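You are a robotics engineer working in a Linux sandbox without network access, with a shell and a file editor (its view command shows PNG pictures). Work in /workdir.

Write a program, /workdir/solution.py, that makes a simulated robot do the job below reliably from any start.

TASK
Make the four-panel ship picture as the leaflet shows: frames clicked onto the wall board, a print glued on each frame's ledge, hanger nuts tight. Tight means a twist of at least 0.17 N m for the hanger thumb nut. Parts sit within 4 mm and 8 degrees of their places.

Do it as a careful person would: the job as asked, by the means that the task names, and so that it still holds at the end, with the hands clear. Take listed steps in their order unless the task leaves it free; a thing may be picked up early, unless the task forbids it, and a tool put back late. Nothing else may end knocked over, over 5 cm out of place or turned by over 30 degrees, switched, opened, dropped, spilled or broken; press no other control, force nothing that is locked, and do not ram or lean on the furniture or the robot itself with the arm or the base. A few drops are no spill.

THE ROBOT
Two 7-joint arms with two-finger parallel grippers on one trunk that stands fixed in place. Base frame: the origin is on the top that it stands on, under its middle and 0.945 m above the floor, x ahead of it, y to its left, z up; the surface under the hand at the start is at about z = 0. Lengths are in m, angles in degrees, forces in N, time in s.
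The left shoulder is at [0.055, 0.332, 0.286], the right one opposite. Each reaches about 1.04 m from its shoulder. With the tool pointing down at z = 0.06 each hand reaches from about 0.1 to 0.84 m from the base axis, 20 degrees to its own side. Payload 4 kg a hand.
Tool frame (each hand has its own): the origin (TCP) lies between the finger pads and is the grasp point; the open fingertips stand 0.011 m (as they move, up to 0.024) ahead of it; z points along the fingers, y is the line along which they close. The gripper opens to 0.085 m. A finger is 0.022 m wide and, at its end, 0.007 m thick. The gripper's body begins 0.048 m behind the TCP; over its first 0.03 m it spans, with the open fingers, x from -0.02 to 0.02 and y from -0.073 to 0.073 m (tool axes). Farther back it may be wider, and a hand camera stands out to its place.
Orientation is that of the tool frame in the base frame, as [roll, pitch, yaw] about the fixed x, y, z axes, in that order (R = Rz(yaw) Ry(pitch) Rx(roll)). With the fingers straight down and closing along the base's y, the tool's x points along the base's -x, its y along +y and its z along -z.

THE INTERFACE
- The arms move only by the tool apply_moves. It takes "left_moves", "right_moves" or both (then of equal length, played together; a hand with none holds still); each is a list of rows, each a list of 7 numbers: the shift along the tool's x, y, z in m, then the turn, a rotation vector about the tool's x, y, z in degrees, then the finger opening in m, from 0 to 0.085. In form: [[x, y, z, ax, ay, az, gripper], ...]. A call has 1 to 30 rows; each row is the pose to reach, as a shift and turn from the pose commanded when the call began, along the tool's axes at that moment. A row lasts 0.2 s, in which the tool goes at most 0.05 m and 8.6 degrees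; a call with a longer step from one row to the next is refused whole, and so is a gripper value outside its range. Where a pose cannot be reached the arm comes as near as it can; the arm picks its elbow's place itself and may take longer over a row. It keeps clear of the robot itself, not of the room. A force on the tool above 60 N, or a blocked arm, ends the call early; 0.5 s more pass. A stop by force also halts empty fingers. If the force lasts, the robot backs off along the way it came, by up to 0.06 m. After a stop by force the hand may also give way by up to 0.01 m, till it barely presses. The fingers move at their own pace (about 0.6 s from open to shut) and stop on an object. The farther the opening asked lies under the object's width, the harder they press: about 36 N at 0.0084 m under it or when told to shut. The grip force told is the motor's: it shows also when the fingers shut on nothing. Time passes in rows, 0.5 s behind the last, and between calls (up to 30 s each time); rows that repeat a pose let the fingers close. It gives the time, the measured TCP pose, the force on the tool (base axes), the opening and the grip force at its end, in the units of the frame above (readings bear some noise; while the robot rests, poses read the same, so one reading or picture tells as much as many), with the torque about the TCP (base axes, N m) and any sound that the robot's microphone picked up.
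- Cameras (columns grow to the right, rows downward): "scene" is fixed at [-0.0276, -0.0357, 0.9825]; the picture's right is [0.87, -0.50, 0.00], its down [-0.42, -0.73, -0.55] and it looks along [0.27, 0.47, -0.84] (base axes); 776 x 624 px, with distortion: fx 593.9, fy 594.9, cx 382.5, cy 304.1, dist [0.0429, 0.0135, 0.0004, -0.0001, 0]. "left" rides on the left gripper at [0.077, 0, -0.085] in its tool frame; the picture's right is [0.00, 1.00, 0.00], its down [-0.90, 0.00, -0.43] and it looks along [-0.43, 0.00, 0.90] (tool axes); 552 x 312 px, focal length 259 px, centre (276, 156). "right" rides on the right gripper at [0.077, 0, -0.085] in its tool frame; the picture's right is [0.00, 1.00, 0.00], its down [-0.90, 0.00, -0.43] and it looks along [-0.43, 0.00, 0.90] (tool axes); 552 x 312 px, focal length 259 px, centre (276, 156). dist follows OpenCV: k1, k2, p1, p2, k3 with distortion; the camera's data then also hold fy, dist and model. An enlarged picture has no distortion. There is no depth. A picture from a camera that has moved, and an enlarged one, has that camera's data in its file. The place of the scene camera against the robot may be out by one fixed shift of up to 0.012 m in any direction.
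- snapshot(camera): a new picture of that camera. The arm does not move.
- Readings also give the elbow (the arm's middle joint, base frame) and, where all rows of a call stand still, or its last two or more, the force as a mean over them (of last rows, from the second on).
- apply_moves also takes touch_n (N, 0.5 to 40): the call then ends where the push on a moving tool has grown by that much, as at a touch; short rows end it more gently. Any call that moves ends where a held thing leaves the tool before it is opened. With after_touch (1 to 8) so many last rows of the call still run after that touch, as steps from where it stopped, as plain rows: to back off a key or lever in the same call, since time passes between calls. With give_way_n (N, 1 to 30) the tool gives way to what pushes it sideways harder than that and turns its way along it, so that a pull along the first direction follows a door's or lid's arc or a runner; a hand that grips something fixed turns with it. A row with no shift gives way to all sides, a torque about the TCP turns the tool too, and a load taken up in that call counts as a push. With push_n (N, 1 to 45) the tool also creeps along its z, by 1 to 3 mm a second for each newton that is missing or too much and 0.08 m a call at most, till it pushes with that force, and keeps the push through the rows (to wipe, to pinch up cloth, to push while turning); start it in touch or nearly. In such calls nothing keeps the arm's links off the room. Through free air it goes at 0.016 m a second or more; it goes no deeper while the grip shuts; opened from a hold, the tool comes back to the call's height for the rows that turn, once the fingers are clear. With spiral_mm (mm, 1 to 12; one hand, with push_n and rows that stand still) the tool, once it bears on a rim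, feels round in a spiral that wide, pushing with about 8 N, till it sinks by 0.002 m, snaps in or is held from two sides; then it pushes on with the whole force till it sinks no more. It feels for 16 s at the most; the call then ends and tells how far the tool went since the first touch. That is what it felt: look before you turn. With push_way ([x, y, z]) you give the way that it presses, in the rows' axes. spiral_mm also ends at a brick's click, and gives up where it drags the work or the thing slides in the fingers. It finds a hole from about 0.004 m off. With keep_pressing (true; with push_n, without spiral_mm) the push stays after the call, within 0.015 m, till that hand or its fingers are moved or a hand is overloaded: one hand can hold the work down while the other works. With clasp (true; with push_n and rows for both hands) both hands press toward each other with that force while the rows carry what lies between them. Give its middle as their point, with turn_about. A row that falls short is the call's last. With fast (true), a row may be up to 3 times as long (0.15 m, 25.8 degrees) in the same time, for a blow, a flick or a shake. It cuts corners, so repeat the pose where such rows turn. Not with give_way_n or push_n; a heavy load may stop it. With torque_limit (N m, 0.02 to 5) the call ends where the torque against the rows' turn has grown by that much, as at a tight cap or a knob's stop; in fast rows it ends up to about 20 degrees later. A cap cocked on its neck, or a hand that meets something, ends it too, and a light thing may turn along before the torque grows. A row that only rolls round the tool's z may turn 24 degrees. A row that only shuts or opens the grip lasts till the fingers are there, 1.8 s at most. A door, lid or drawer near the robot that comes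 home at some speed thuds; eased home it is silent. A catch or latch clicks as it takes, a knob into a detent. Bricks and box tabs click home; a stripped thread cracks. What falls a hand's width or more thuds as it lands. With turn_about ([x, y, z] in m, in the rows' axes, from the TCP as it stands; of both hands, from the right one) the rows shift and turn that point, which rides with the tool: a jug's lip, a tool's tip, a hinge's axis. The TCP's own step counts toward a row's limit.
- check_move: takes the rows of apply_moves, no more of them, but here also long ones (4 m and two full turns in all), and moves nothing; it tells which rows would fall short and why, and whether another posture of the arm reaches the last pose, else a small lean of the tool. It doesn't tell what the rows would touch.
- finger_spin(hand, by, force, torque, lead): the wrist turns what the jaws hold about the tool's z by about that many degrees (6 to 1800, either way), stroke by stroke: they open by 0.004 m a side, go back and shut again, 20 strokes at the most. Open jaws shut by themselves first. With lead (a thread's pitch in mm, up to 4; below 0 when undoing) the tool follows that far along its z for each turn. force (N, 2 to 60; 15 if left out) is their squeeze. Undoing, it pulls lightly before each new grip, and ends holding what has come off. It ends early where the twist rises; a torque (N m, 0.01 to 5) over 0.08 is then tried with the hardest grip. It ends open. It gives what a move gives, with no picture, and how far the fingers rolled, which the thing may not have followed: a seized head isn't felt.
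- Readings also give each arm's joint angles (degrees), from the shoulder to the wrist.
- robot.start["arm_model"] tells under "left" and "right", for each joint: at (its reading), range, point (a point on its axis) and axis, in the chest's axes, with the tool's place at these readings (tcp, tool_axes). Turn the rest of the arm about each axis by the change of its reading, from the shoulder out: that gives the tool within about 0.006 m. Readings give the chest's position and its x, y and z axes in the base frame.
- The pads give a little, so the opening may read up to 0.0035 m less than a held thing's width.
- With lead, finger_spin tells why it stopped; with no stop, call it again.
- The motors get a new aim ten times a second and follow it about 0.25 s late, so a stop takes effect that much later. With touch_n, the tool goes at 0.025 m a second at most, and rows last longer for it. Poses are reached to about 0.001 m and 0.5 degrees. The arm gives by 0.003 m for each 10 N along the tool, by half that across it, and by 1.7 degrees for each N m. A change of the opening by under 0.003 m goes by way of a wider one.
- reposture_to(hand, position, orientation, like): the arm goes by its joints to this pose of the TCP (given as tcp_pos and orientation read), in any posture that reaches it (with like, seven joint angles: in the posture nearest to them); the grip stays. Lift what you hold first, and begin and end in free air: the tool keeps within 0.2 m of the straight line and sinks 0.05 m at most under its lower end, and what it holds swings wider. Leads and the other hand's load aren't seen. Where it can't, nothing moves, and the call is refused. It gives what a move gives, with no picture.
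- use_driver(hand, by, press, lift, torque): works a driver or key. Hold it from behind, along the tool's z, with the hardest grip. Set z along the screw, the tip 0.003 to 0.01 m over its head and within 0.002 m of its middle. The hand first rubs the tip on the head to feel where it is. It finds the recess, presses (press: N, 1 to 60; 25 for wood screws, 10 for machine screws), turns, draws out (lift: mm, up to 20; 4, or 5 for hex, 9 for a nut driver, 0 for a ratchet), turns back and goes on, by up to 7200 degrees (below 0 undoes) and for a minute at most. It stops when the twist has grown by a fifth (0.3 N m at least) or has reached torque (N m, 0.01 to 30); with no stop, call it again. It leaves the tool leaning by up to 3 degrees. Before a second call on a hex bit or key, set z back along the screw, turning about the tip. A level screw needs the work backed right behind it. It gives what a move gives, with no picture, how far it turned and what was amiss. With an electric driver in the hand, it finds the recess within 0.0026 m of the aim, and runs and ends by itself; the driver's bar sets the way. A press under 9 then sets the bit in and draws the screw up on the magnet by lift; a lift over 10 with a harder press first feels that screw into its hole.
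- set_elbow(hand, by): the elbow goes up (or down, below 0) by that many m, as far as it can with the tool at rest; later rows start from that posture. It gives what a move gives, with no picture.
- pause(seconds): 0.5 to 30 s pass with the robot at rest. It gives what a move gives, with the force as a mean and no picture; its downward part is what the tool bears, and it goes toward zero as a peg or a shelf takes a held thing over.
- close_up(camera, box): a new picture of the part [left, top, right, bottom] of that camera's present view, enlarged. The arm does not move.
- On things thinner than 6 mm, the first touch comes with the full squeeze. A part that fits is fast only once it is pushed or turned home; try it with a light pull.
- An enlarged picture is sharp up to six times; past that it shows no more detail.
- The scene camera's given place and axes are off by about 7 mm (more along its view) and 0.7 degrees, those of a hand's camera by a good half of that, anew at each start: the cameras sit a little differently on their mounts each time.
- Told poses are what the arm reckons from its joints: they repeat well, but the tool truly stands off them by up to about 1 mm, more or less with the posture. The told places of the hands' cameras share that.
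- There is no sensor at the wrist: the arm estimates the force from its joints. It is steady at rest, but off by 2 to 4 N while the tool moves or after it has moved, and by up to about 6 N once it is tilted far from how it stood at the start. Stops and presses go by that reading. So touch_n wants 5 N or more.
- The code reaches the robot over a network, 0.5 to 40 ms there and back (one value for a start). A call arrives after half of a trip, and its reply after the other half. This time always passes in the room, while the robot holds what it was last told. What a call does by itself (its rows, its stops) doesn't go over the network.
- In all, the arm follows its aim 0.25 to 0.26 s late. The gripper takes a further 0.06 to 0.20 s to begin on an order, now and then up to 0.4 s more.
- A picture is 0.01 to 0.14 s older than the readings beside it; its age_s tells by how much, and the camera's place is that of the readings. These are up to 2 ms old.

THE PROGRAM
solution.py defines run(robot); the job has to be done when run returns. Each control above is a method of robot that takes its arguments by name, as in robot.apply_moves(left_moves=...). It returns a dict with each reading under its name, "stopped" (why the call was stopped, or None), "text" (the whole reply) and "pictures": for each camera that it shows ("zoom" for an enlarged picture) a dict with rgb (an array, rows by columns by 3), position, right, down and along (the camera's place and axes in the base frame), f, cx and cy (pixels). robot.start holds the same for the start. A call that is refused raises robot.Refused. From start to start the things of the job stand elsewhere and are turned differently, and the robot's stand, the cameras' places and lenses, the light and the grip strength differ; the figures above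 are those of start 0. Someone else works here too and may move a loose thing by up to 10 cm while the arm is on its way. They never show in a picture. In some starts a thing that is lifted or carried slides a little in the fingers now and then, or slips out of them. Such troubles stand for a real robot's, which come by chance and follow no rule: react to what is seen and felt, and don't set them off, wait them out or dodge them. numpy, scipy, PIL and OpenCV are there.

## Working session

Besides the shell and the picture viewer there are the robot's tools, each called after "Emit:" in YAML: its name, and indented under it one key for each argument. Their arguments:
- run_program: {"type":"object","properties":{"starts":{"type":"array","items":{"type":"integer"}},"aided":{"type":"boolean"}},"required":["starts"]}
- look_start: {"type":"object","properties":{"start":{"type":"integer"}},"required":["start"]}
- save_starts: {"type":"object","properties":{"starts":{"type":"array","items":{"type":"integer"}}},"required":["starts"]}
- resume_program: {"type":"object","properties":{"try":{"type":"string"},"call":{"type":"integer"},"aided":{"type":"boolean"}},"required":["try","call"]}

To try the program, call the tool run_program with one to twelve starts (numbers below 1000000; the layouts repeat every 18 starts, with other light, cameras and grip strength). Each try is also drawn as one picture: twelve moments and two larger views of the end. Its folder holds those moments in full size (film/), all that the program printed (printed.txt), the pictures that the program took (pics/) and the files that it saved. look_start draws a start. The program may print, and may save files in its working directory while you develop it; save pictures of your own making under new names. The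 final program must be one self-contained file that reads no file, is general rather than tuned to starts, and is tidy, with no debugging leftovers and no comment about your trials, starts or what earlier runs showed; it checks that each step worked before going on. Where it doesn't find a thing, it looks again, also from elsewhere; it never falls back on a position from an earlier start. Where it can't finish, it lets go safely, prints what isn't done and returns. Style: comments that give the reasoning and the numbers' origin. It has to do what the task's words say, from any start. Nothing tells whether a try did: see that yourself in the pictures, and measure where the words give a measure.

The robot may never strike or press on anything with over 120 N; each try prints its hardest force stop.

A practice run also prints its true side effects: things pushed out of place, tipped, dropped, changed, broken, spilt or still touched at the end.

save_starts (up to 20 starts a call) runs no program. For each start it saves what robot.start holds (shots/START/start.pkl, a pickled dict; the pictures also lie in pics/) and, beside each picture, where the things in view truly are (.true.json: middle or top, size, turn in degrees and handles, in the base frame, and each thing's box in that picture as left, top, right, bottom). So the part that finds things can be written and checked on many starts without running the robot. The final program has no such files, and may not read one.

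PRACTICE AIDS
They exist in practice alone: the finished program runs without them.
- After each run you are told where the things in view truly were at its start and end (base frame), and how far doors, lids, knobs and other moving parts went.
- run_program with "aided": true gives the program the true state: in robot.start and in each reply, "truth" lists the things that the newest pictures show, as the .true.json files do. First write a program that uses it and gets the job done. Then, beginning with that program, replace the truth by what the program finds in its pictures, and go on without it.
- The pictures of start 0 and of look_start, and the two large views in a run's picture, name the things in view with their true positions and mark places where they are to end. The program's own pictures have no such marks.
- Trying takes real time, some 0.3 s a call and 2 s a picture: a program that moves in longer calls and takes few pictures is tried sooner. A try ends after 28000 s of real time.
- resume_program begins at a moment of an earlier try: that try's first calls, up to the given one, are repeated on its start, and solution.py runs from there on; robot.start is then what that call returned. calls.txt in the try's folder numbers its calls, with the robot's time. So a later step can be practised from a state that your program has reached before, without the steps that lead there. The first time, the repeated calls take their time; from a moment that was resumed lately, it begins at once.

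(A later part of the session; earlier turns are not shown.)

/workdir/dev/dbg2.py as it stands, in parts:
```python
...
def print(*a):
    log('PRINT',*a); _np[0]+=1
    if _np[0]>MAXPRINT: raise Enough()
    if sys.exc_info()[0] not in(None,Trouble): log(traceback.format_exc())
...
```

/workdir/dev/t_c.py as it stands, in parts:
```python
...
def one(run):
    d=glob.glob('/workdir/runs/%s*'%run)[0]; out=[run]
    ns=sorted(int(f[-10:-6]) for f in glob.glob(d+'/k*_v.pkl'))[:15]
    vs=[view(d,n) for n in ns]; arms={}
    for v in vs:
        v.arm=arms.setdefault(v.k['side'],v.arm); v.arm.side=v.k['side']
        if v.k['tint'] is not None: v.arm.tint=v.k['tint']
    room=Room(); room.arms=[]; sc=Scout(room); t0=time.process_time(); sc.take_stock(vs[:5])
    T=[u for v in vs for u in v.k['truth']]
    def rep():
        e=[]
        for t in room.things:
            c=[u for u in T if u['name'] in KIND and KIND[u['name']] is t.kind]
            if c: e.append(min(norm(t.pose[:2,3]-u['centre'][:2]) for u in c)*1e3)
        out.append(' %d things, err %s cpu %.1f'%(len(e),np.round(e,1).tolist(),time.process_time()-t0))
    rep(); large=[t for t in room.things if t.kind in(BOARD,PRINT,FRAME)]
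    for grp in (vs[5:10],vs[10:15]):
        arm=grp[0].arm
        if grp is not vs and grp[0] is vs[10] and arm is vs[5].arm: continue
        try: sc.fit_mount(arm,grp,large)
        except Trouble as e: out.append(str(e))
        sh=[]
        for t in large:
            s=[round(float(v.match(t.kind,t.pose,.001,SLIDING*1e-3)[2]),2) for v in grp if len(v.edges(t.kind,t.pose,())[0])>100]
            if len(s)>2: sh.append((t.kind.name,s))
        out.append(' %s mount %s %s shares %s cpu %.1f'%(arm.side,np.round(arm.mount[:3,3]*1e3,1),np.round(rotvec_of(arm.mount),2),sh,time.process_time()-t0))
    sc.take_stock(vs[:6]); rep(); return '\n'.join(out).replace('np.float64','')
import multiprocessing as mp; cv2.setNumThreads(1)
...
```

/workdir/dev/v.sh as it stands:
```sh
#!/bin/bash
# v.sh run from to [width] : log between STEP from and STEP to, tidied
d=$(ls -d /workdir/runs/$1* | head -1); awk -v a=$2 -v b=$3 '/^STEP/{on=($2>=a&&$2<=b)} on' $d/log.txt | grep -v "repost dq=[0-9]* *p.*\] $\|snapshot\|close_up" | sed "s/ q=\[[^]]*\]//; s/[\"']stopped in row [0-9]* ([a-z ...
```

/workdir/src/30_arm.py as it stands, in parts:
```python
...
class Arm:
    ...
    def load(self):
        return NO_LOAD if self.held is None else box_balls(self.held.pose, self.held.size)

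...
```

```bash
cd /workdir; dev/v.sh 037_start135 9 10 190 | head -64
```

```text
STEP 9 lay the bow print call 304 t 558
    ~see_board board n=720 share=0.83/0.53 d=[-0.2,0.5,0.0] r=[0,0,0.0] | vs truth [1.2,-0.9,-8.0] yaw 0.2 tilt 0/0
    ~pick bow print at [0.283,0.154,0.02] left cost 13 tilt 12 final True
  #307 l t=562 1r[0,0,0,0,0,0,70.0]  p=[298.7,555.1,264.2] f=[-1.0,0.8,-0.7] w=70.1 gf=0.1 tz=0.25 
  #310 l t=571 1r[0.1,-0.3,0,0,0,0,70.0]  p=[299.5,151.6,110.2] f=[-1.1,1.9,-0.5] w=69.6 gf=0.0 tz=0.15 
    ~reach_for print n=122 share=0.87/0.65 d=[0,0.1,-1.1] r=[0.7,-0.5,0.1] | vs truth [0.7,0.4,-1.6] yaw 0.3 tilt 1/0
  #312 l t=572 2r[0,-0.3,50.0,0,0,0,70.0]  p=[289.2,153.4,61.3] f=[-0.7,0.4,0.0] w=70.1 gf=0.2 tz=0.04 
    ~reach_for print n=122 share=0.81/0.57 d=[-0.1,-0.1,-1.2] r=[0.2,-0.3,-0.1] | vs truth [0.7,0.7,-1.1] yaw 0.2 tilt 0/0
  #314 l t=575 8r[0,-0.1,30.0,0,0,0.1,70.0] T6 p=[282.7,154.0,31.5] f=[1.4,-0.2,-0.7] w=69.6 gf=0.0 tz=0.06 
  #315 l t=576 1r[0,0,0,0,0,0,54.0]  p=[283.3,154.9,32.1] f=[0.9,-0.4,-0.7] w=58.1 gf=17.9 tz=0.06 
  #316 l t=577 3r[-12.5,0,-58.7,0,0,0,54.0]  p=[283.4,153.9,92.2] f=[0.3,2.3,-2.9] w=58.1 gf=18.4 tz=0.19 
    ~board_from board n=299 share=0.59/0.45 d=[0.3,-0.6,0.0] r=[0,0,-0.2] | vs truth [0.6,-1.2,-8.0] yaw -0.0 tilt 0/0
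    ~see_load print n=101 share=0.89/0.62 d=[0,0.9,-0.1] r=[0.4,0,-0.2] | vs truth [0.4,0.2,-0.4] yaw -0.2 tilt 2/2
    ~see_load print n=101 share=0.89/0.62 d=[0,0.9,-0.1] r=[0.4,0,-0.2] | vs truth [0.4,0.2,-0.4] yaw -0.2 tilt 2/2
    ~see_load print n=101 share=0.89/0.62 d=[0,0.9,-0.1] r=[0.4,0,-0.2] | vs truth [0.4,0.2,-0.4] yaw -0.2 tilt 2/2
  #321 l t=586 11r[8.5,-0.2,39.4,-0.1,0,-0.4,54.0] T6 p=[306.2,554.5,64.5] f=[0,1.4,-0.9] w=58.1 gf=17.8 tz=0.22 
    ~true_up ([0.1,-0.2,-0.6],[0.1,0.2,0.3]) -> ([0.1,-0.2,-0.6],[0.1,0.2,0.3])
  #322 l t=587 4r[2.9,0,13.7,0,0,0,54.0] T6 p=[306.3,554.3,58.1] f=[0.5,-0.2,-0.9] w=58.1 gf=18.7 tz=0.1 [TOUCH
  #323 l t=588 1r[0,0,0,0,0,0,63.0]  p=[306.3,554.3,58.1] f=[0.3,0.1,-1.5] w=62.9 gf=0.0 tz=0.11 
  #324 l t=589 3r[0,0,-80.0,0,0,0,63.0]  p=[322.6,555.5,136.0] f=[0.7,0.8,-2.2] w=62.9 gf=0.0 tz=0.02 
    ~fit print n=105 share=0.97/0.89 d=[-0.1,-0.1,2.1] r=[1.0,-0.8,0.1] | vs truth [-0.1,0.5,2.0] yaw -0.2 tilt 1/0
STEP 10 press the bow print call 326 t 0
  #328 l t=601 2r[0.2,0.3,48.0,0,0,0,36.0]  p=[305.1,555.4,70.6] f=[-1.1,1.4,-0.4] w=36.0 gf=0.1 tz=0.07 
  #329 l t=602 5r[0,0,18.0,0,0,0,36.0] T6 p=[305.2,555.7,64.4] f=[-1.8,0.5,0.4] w=36.0 gf=0.0 tz=0.16 [TOUCH
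    ~feel high 5.2
  #330 l t=603 3r[0.1,-0.1,-60.0,0,0,0,36.0]  p=[305.6,555.3,124.5] f=[-1.6,-0.1,-4.3] w=36.0 gf=0.1 tz=0.17 
    ~see_board board n=763 share=0.85/0.59 d=[0.2,-0.9,0.0] r=[0,0,-0.2] | vs truth [0.3,-1.1,-8.0] yaw 0.1 tilt 0/0
    ~fit print n=97 share=0.97/0.89 d=[-0.1,-0.2,1.5] r=[1.3,-0.2,0.0] | vs truth [-0.4,0.1,1.2] yaw -0.2 tilt 1/0
  #336 l t=611 2r[0.2,0.3,48.0,0,0,0,36.0]  p=[304.3,554.7,70.7] f=[-0.7,0.8,-0.1] w=36.0 gf=0.1 tz=0.04 
  #337 l t=612 5r[0,0,18.0,0,0,0,36.0] T6 p=[304.9,555.0,64.4] f=[-0.6,0.4,0.2] w=36.0 gf=0.0 tz=0.09 [TOUCH
    ~feel high 5.1
  #338 l t=613 2r[1.1,1.0,0,0,0,-0.3,36.0] {'push_n': 5,'push_way': [-1.925929944387236e-34,1.2246467991473532e-16,0.9999999999999999]} p=[304.3,555.9,63.8] f=[0.2,-2.4,6.5] w=36.5 gf=1.7 tz
  #339 l t=614 2r[-0.1,-0.3,-60.0,0,0,0,36.0]  p=[303.0,555.8,121.0] f=[-0.5,1.4,-2.2] w=36.0 gf=0.0 tz=0.02 
PRINT press the bow print: the bow print lay 5.2 mm high
  #340 l t=615 4r[0,0,0,0,0,0,36.0]  p=[303.3,556.0,120.9] f=[-0.7,1.0,-2.8] w=36.0 gf=0.0 tz=0.05 
  #341 r t=616 4r[0,0,0,0,0,0,70.0]  p=[155.3,-588.7,368.3] f=[-1.6,-0.9,0.6] w=70.3 gf=0.0 tz=0.06 
  #343 l t=618 2r[0.2,0.3,48.0,0,0,0,36.0]  p=[304.2,555.2,70.4] f=[-0.6,1.6,-0.8] w=36.0 gf=0.0 tz=0.19 
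  #344 l t=620 5r[0,0,18.0,0,0,0,36.0] T6 p=[304.6,555.6,63.8] f=[-0.7,1.3,-0.9] w=36.0 gf=0.3 tz=0.19 [TOUCH
    ~feel high 4.5
  #345 l t=621 3r[0,-0.1,-60.0,0,0,0,36.0]  p=[304.1,554.8,124.0] f=[-0.9,0.6,-0.4] w=36.0 gf=0.0 tz=0.11 
    ~see_board board n=776 share=0.84/0.55 d=[-0.3,-0.3,0.0] r=[0,0,0.2] | vs truth [0,-0.8,-8.0] yaw 0.2 tilt 0/0
    ~fit print n=97 share=0.97/0.85 d=[0.1,-0.5,0.4] r=[0.7,0.8,-0.1] | vs truth [-1.0,0.1,0.9] yaw -0.1 tilt 5/5
  #351 l t=628 2r[0.2,0.3,48.0,0,0,0,36.0]  p=[304.0,554.6,70.5] f=[-2.5,1.3,-0.3] w=36.0 gf=0.0 tz=0.1 
  #352 l t=630 5r[0,0,18.0,0,0,0,36.0] T6 p=[304.8,555.5,63.8] f=[-2.3,1.8,1.3] w=36.0 gf=0.1 tz=0.07 [TOUCH
    ~feel high 4.6
  #353 l t=631 2r[1.1,1.3,0,0,0,-0.3,36.0] {'push_n': 5,'push_way': [0,0.001745328365898323,0.9999984769132877]} p=[303.2,556.1,63.6] f=[-1.6,0.6,5.2] w=36.5 gf=1.3 tz=0.1 
  #354 l t=632 2r[-0.1,-0.2,-60.0,0,0,0,36.0]  p=[302.0,556.1,122.5] f=[-1.7,0.7,-1.3] w=36.0 gf=0.1 tz=0.02 
PRINT press the bow print: the bow print lay 4.5 mm high
  #355 l t=633 4r[0,0,0,0,0,0,36.0]  p=[302.2,556.2,122.0] f=[-1.1,1.2,-1.2] w=36.0 gf=0.0 tz=0.05 
  #356 r t=634 4r[0,0,0,0,0,0,70.0]  p=[155.3,-588.7,368.3] f=[-1.3,-0.7,0.0] w=70.3 gf=0.0 tz=-0.02 
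  #358 l t=636 2r[0.2,0.3,48.0,0,0,0,36.0]  p=[303.8,555.0,70.7] f=[0.1,1.9,-1.7] w=36.0 gf=0.0 tz=0.19 
  #359 l t=637 5r[0,0,18.0,0,0,0,36.0] T6 p=[304.1,554.9,64.0] f=[-1.0,2.3,-0.5] w=36.0 gf=0.4 tz=0.08 [TOUCH
    ~feel high 4.8
  #360 l t=638 3r[-0.1,-0.1,-60.0,0,0,0,36.0]  p=[303.9,555.3,124.5] f=[-0.4,0.5,-1.4] w=36.0 gf=0.0 tz=0.08 
    ~see_board board n=767 share=0.85/0.56 d=[-0.2,0.5,0.0] r=[0,0,-0.0] | vs truth [0.5,-0.6,-8.0] yaw 0.2 tilt 0/0
    ~fit print n=97 share=1.00/0.90 d=[0.1,-0.3,1.0] r=[1.0,1.0,-0.0] | vs truth [0,0.4,1.3] yaw -0.1 tilt 5/5
  #366 l t=646 2r[0.2,0.3,48.0,0,0,0,36.0]  p=[304.1,555.3,70.3] f=[-0.8,1.4,-0.3] w=36.0 gf=0.0 tz=0.1 
  #367 l t=647 5r[0,0,18.0,0,0,0,36.0] T6 p=[304.5,555.6,63.8] f=[-1.0,1.5,1.2] w=36.0 gf=0.0 tz=0.12 [TOUCH
    ~feel high 4.5
  #368 l t=648 2r[-0.5,1.2,0,0,0,-0.3,36.0] {'push_n': 5,'push_way': [-0.0017453283658983088,0.0017453257076118797,0.9999969538288952]} p=[304.6,555.9,63.7] f=[-3.1,0.7,5.1] w=36.0 gf=0.6 tz
  #369 l t=649 3r[0.1,-0.2,-60.0,0,0,0,36.0]  p=[305.1,556.5,122.2] f=[-1.8,1.1,-0.7] w=36.0 gf=0.0 tz=-0.01 
PRINT press the bow print: the bow print lay 4.8 mm high
  #370 l t=650 4r[0,0,0,0,0,0,36.0]  p=[304.9,556.6,121.7] f=[-1.2,0.9,-0.5] w=36.0 gf=0.1 tz=0.0 
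  #371 r t=652 4r[0,0,0,0,0,0,70.0]  p=[155.3,-588.7,368.3] f=[-0.3,-0.1,1.4] w=70.3 gf=0.1 tz=-0.07 
```

```bash
cd /workdir; for s in 113 122 127 128 129 130 132 133 134 135 137 138; do echo $s; grep -a "on board" runs/037_start$s/log.txt | sed "s/'//g; s/np.float64//g" | cut -c1-700; grep -a "feel high" runs/037_start$s/log.txt | awk '{printf $3" "}'; echo; done
```

```text
113
    ~on board: [(rock, -133, -18, 34, 0, 0), (bow, -43, -18, 34, 0, 0), (stern, 44, -17, 34, 1, 1), (wave, 133, -17, 34, 1, 0), (wall, -120, 93, 16, 0, 0), (wall, 119, 95, 16, 2, 0), (box, -133, -19, 25, 0, 0), (box, 134, -17, 25, 1, 0), (box, -44, -18, 25, 1, 0), (box, 45, -17, 25, 0, 0), (thumb, 120, 91, 25, -76, 0), (thumb, -120, 90, 25, 81, 0)]
-0.9 -0.2 0.1 -0.8 -1.0 -0.8 
122
    ~on board: [(rock, -134, -25, 36, 1, 2), (bow, -44, -19, 34, 1, 0), (stern, 43, -14, 36, 0, 2), (box, -134, -18, 25, 0, 0), (box, 44, -18, 25, 0, 0), (box, -45, -18, 25, 1, 0), (box, 133, -18, 25, 1, 0)]
1.7 3.9 3.9 -0.3 4.6 4.4 2.5 2.4 2.5 2.5 2.6 2.7 2.4 2.5 2.6 2.3 2.5 2.5 2.5 2.4 
127
    ~on board: [(rock, -133, -17, 34, 0, 0), (bow, -44, -18, 34, 0, 0), (stern, 45, -17, 34, -1, 0), (wave, 133, -17, 34, 0, 0), (wall, 120, 93, 16, 0, 0), (wall, -119, 95, 16, -1, 0), (box, -133, -17, 25, 0, 0), (box, 45, -18, 25, -180, 0), (box, -44, -17, 25, -180, 0), (box, 134, -18, 25, -180, 0), (thumb, -119, 91, 25, 32, 0), (thumb, 121, 90, 25, -85, 0)]
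-0.7 -0.9 -0.5 -0.3 -0.7 -0.3 
128
0.6 
129
    ~on board: [(rock, -133, -19, 35, 1, 2), (bow, -44, -19, 34, 0, 0), (stern, 45, -17, 34, 0, 0), (wave, 133, -16, 34, 0, 0), (wall, 118, 96, 16, 1, 0), (wall, -121, 93, 16, 1, 0), (box, -134, -18, 25, 0, 0), (box, 44, -17, 25, -179, 0), (box, -45, -18, 25, 1, 0), (box, 133, -17, 25, -180, 0), (thumb, 119, 91, 25, -115, 0), (thumb, -121, 89, 25, -175, 0)]
2.1 1.8 1.8 0.0 -0.3 -0.1 -0.3 -0.4 
130
    ~on board: [(rock, -133, -17, 34, 1, 0), (bow, -44, -18, 34, 1, 0), (stern, 44, -17, 34, 1, 0), (wave, 133, -18, 34, 0, 0), (wall, -120, 93, 16, -4, 0), (wall, 119, 95, 16, 0, 0), (box, -45, -19, 25, 0, 0), (box, 44, -17, 25, 0, 0), (box, -134, -19, 25, -180, 0), (box, 133, -17, 25, -180, 0), (thumb, 119, 91, 25, -118, 0), (thumb, -121, 89, 25, -172, 0)]
-0.3 -0.4 0.0 -0.2 -0.6 -0.3 
132
    ~on board: [(rock, -133, -19, 34, 0, 0), (bow, -43, -19, 34, 0, 0), (stern, 45, -20, 36, 0, 2), (box, -45, -18, 25, 1, 0), (box, 44, -18, 25, -180, 0), (box, -134, -19, 25, 0, 0), (box, 133, -17, 25, -179, 0)]
-0.3 -0.6 2.7 2.7 2.5 2.7 2.8 2.3 2.7 2.8 2.6 2.9 2.9 2.9 2.9 2.8 2.7 2.8 
133
    ~on board: [(rock, -134, -18, 34, 0, 0), (bow, -45, -18, 34, 1, 0), (stern, 43, -18, 34, 0, 0), (wave, 132, -17, 34, 1, 0), (wall, 119, 94, 16, 0, 0), (wall, -121, 95, 16, 0, 0), (box, -45, -18, 25, 0, 0), (box, 44, -17, 25, -180, 0), (box, -134, -18, 25, 0, 0), (box, 133, -17, 25, -179, 0), (thumb, -121, 90, 25, -37, 0), (thumb, 119, 91, 25, -69, 0)]
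-0.6 -0.6 -0.6 -0.5 -0.6 -0.4 
134
    ~on board: [(rock, -133, -18, 34, 0, 0), (bow, -43, -17, 34, -1, 0), (stern, 46, -18, 34, 0, 0), (wave, 134, -18, 34, 0, 0), (wall, 121, 93, 16, 0, 0), (wall, -119, 95, 16, 0, 0), (box, -133, -18, 25, -1, 0), (box, 134, -19, 25, -1, 0), (box, -44, -18, 25, -1, 0), (box, 45, -19, 25, 179, 0), (thumb, -119, 91, 25, 128, 0), (thumb, 121, 89, 25, -154, 0)]
-0.4 -0.3 -0.6 -0.4 -0.6 -0.6 
135
    ~on board: [(rock, -133, -17, 34, 0, 0), (bow, -42, -19, 36, 0, 5), (box, -133, -18, 25, 0, 0), (box, 134, -17, 25, -180, 0), (box, -44, -18, 25, 0, 0), (box, 45, -18, 25, 0, 0)]
0.1 5.2 5.1 4.5 4.6 4.8 4.5 4.5 4.4 4.5 4.5 4.6 4.4 4.4 4.6 4.7 4.5 
137
    ~on board: [(rock, -134, -19, 34, -1, 0), (bow, -45, -18, 34, 0, 0), (stern, 44, -19, 34, -1, 0), (wave, 135, -19, 34, 0, 0), (wall, 121, 93, 16, 0, 0), (wall, -118, 94, 16, -4, 0), (box, -133, -18, 25, -180, 0), (box, 45, -19, 25, 0, 0), (box, -44, -18, 25, 179, 0), (box, 134, -19, 25, -1, 0), (thumb, -119, 91, 25, 31, 0), (thumb, 121, 89, 25, -89, 0)]
-0.3 -0.2 -0.1 -0.3 -0.0 -0.0 
138
-0.7 -0.4 -0.5 -0.4 -0.7 
```

```bash
cd /workdir; cat > dev/tt.py <<'EOF'
# tt.py run name from to : truth of a thing (board frame if near) in each logged view
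import sys,glob,pickle,numpy as np
d=glob.glob('/workdir/runs/%s*'%sys.argv[1])[0]; name=sys.argv[2]; a,b=int(sys.argv[3]),int(sys.argv[4]); B=None; last=None
for f in sorted(glob.glob(d+'/k????_v.pkl')):
    n=int(f[-10:-6])
    if n>b: break
    T=pickle.load(open(f,'rb'))['truth'] or []
    for u in T:
        if u['name']=='wall board': B=u
    if n<a: continue
    out=[]
    for u in T:
        if name in u['name'] and 'rest' not in u['name']:
            p=np.array(u['centre']); y=np.radians(B['yaw']); q=p[:2]-B['centre'][:2]; q=np.array([q[0]*np.cos(y)+q[1]*np.sin(y),-q[0]*np.sin(y)+q[1]*np.cos(y)])
            out.append(('B' if (abs(q)<[.2,.12]).all() else 'W',np.round(np.r_[q if (abs(q)<[.2,.12]).all() else p[:2],p[2]]*1e3).astype(int).tolist(),u['yaw'],u['tilt']))
    if out and out!=last: print(n,out,'board',B['centre'][:2],B['yaw'])
    last=out or last
EOF
python3 dev/tt.py 037_start135 "bow" 304 450; python3 dev/tt.py 037_start132 "stern" 300 490; python3 dev/tt.py 037_start122 "print" 280 490
```

```text
306 [('W', [282, 154, 21], -97.0, 0)] board [0.323, 0.512] -89.0
319 [('B', [-43, -16, 94], -89.0, 2)] board [0.323, 0.512] -89.0
326 [('B', [-42, -16, 39], -89.0, 0)] board [0.323, 0.512] -89.0
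347 [('B', [-42, -16, 36], -89.0, 5)] board [0.323, 0.512] -89.0
362 [('B', [-42, -18, 36], -89.0, 5)] board [0.323, 0.512] -89.0
422 [('B', [-42, -19, 36], -89.0, 5)] board [0.323, 0.512] -89.0
310 [('W', [332, 73, 21], -95.0, 0)] board [0.179, 0.545] -180.0
363 [('B', [45, -19, 94], -180.0, 1)] board [0.179, 0.545] -180.0
370 [('B', [45, -20, 36], -180.0, 2)] board [0.179, 0.545] -180.0
281 [('W', [416, -173, 21], -86.0, 0), ('W', [252, -184, 21], -86.0, 0), ('W', [422, -262, 21], -86.0, 0), ('W', [258, -274, 21], -86.0, 0)] board [0.324, 0.198] -91.0
295 [('B', [-133, -26, 95], -91.0, 1), ('W', [252, -184, 21], -86.0, 0), ('W', [422, -262, 21], -86.0, 0), ('W', [258, -274, 21], -86.0, 0)] board [0.324, 0.198] -91.0
296 [('B', [-133, -26, 94], -91.0, 1), ('W', [252, -184, 21], -86.0, 0), ('W', [422, -262, 21], -86.0, 0), ('W', [258, -274, 21], -86.0, 0)] board [0.324, 0.198] -91.0
302 [('B', [-133, -25, 36], -90.0, 2), ('W', [252, -184, 21], -86.0, 0), ('W', [422, -262, 21], -86.0, 0), ('W', [258, -274, 21], -86.0, 0)] board [0.324, 0.198] -91.0
309 [('B', [-134, -25, 36], -90.0, 2), ('W', [252, -184, 21], -86.0, 0), ('W', [422, -262, 21], -86.0, 0), ('W', [258, -274, 21], -86.0, 0)] board [0.324, 0.198] -91.0
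321 [('B', [-134, -25, 36], -90.0, 2), ('B', [-46, -22, 95], -90.0, 2), ('W', [422, -262, 21], -86.0, 0), ('W', [258, -274, 21], -86.0, 0)] board [0.324, 0.198] -91.0
328 [('B', [-134, -25, 36], -90.0, 2), ('B', [-43, -19, 36], -90.0, 5), ('W', [422, -262, 21], -86.0, 0), ('W', [258, -274, 21], -86.0, 0)] board [0.324, 0.198] -91.0
350 [('B', [-134, -25, 36], -90.0, 2), ('B', [-44, -19, 34], -90.0, 0), ('W', [422, -262, 21], -86.0, 0), ('W', [258, -274, 21], -86.0, 0)] board [0.324, 0.198] -91.0
363 [('B', [-134, -25, 36], -90.0, 2), ('B', [-44, -19, 34], -90.0, 0), ('B', [43, -15, 94], -90.0, 2), ('W', [258, -274, 21], -86.0, 0)] board [0.324, 0.198] -91.0
370 [('B', [-134, -25, 36], -90.0, 2), ('B', [-44, -19, 34], -90.0, 0), ('B', [40, -16, 39], -90.0, 0), ('W', [258, -274, 21], -86.0, 0)] board [0.324, 0.198] -91.0
391 [('B', [-134, -25, 36], -90.0, 2), ('B', [-44, -19, 34], -90.0, 0), ('B', [44, -15, 36], -91.0, 2), ('W', [258, -274, 21], -86.0, 0)] board [0.324, 0.198] -91.0
406 [('B', [-134, -25, 36], -90.0, 2), ('B', [-44, -19, 34], -90.0, 0), ('B', [44, -15, 36], -90.0, 2), ('W', [258, -274, 21], -86.0, 0)] board [0.324, 0.198] -91.0
421 [('B', [-134, -25, 36], -90.0, 2), ('B', [-44, -19, 34], -90.0, 0), ('B', [44, -14, 36], -90.0, 2), ('W', [258, -274, 21], -86.0, 0)] board [0.324, 0.198] -91.0
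451 [('B', [-134, -25, 36], -90.0, 2), ('B', [-44, -19, 34], -90.0, 0), ('B', [43, -14, 36], -91.0, 2), ('W', [258, -274, 21], -86.0, 0)] board [0.324, 0.198] -91.0
```

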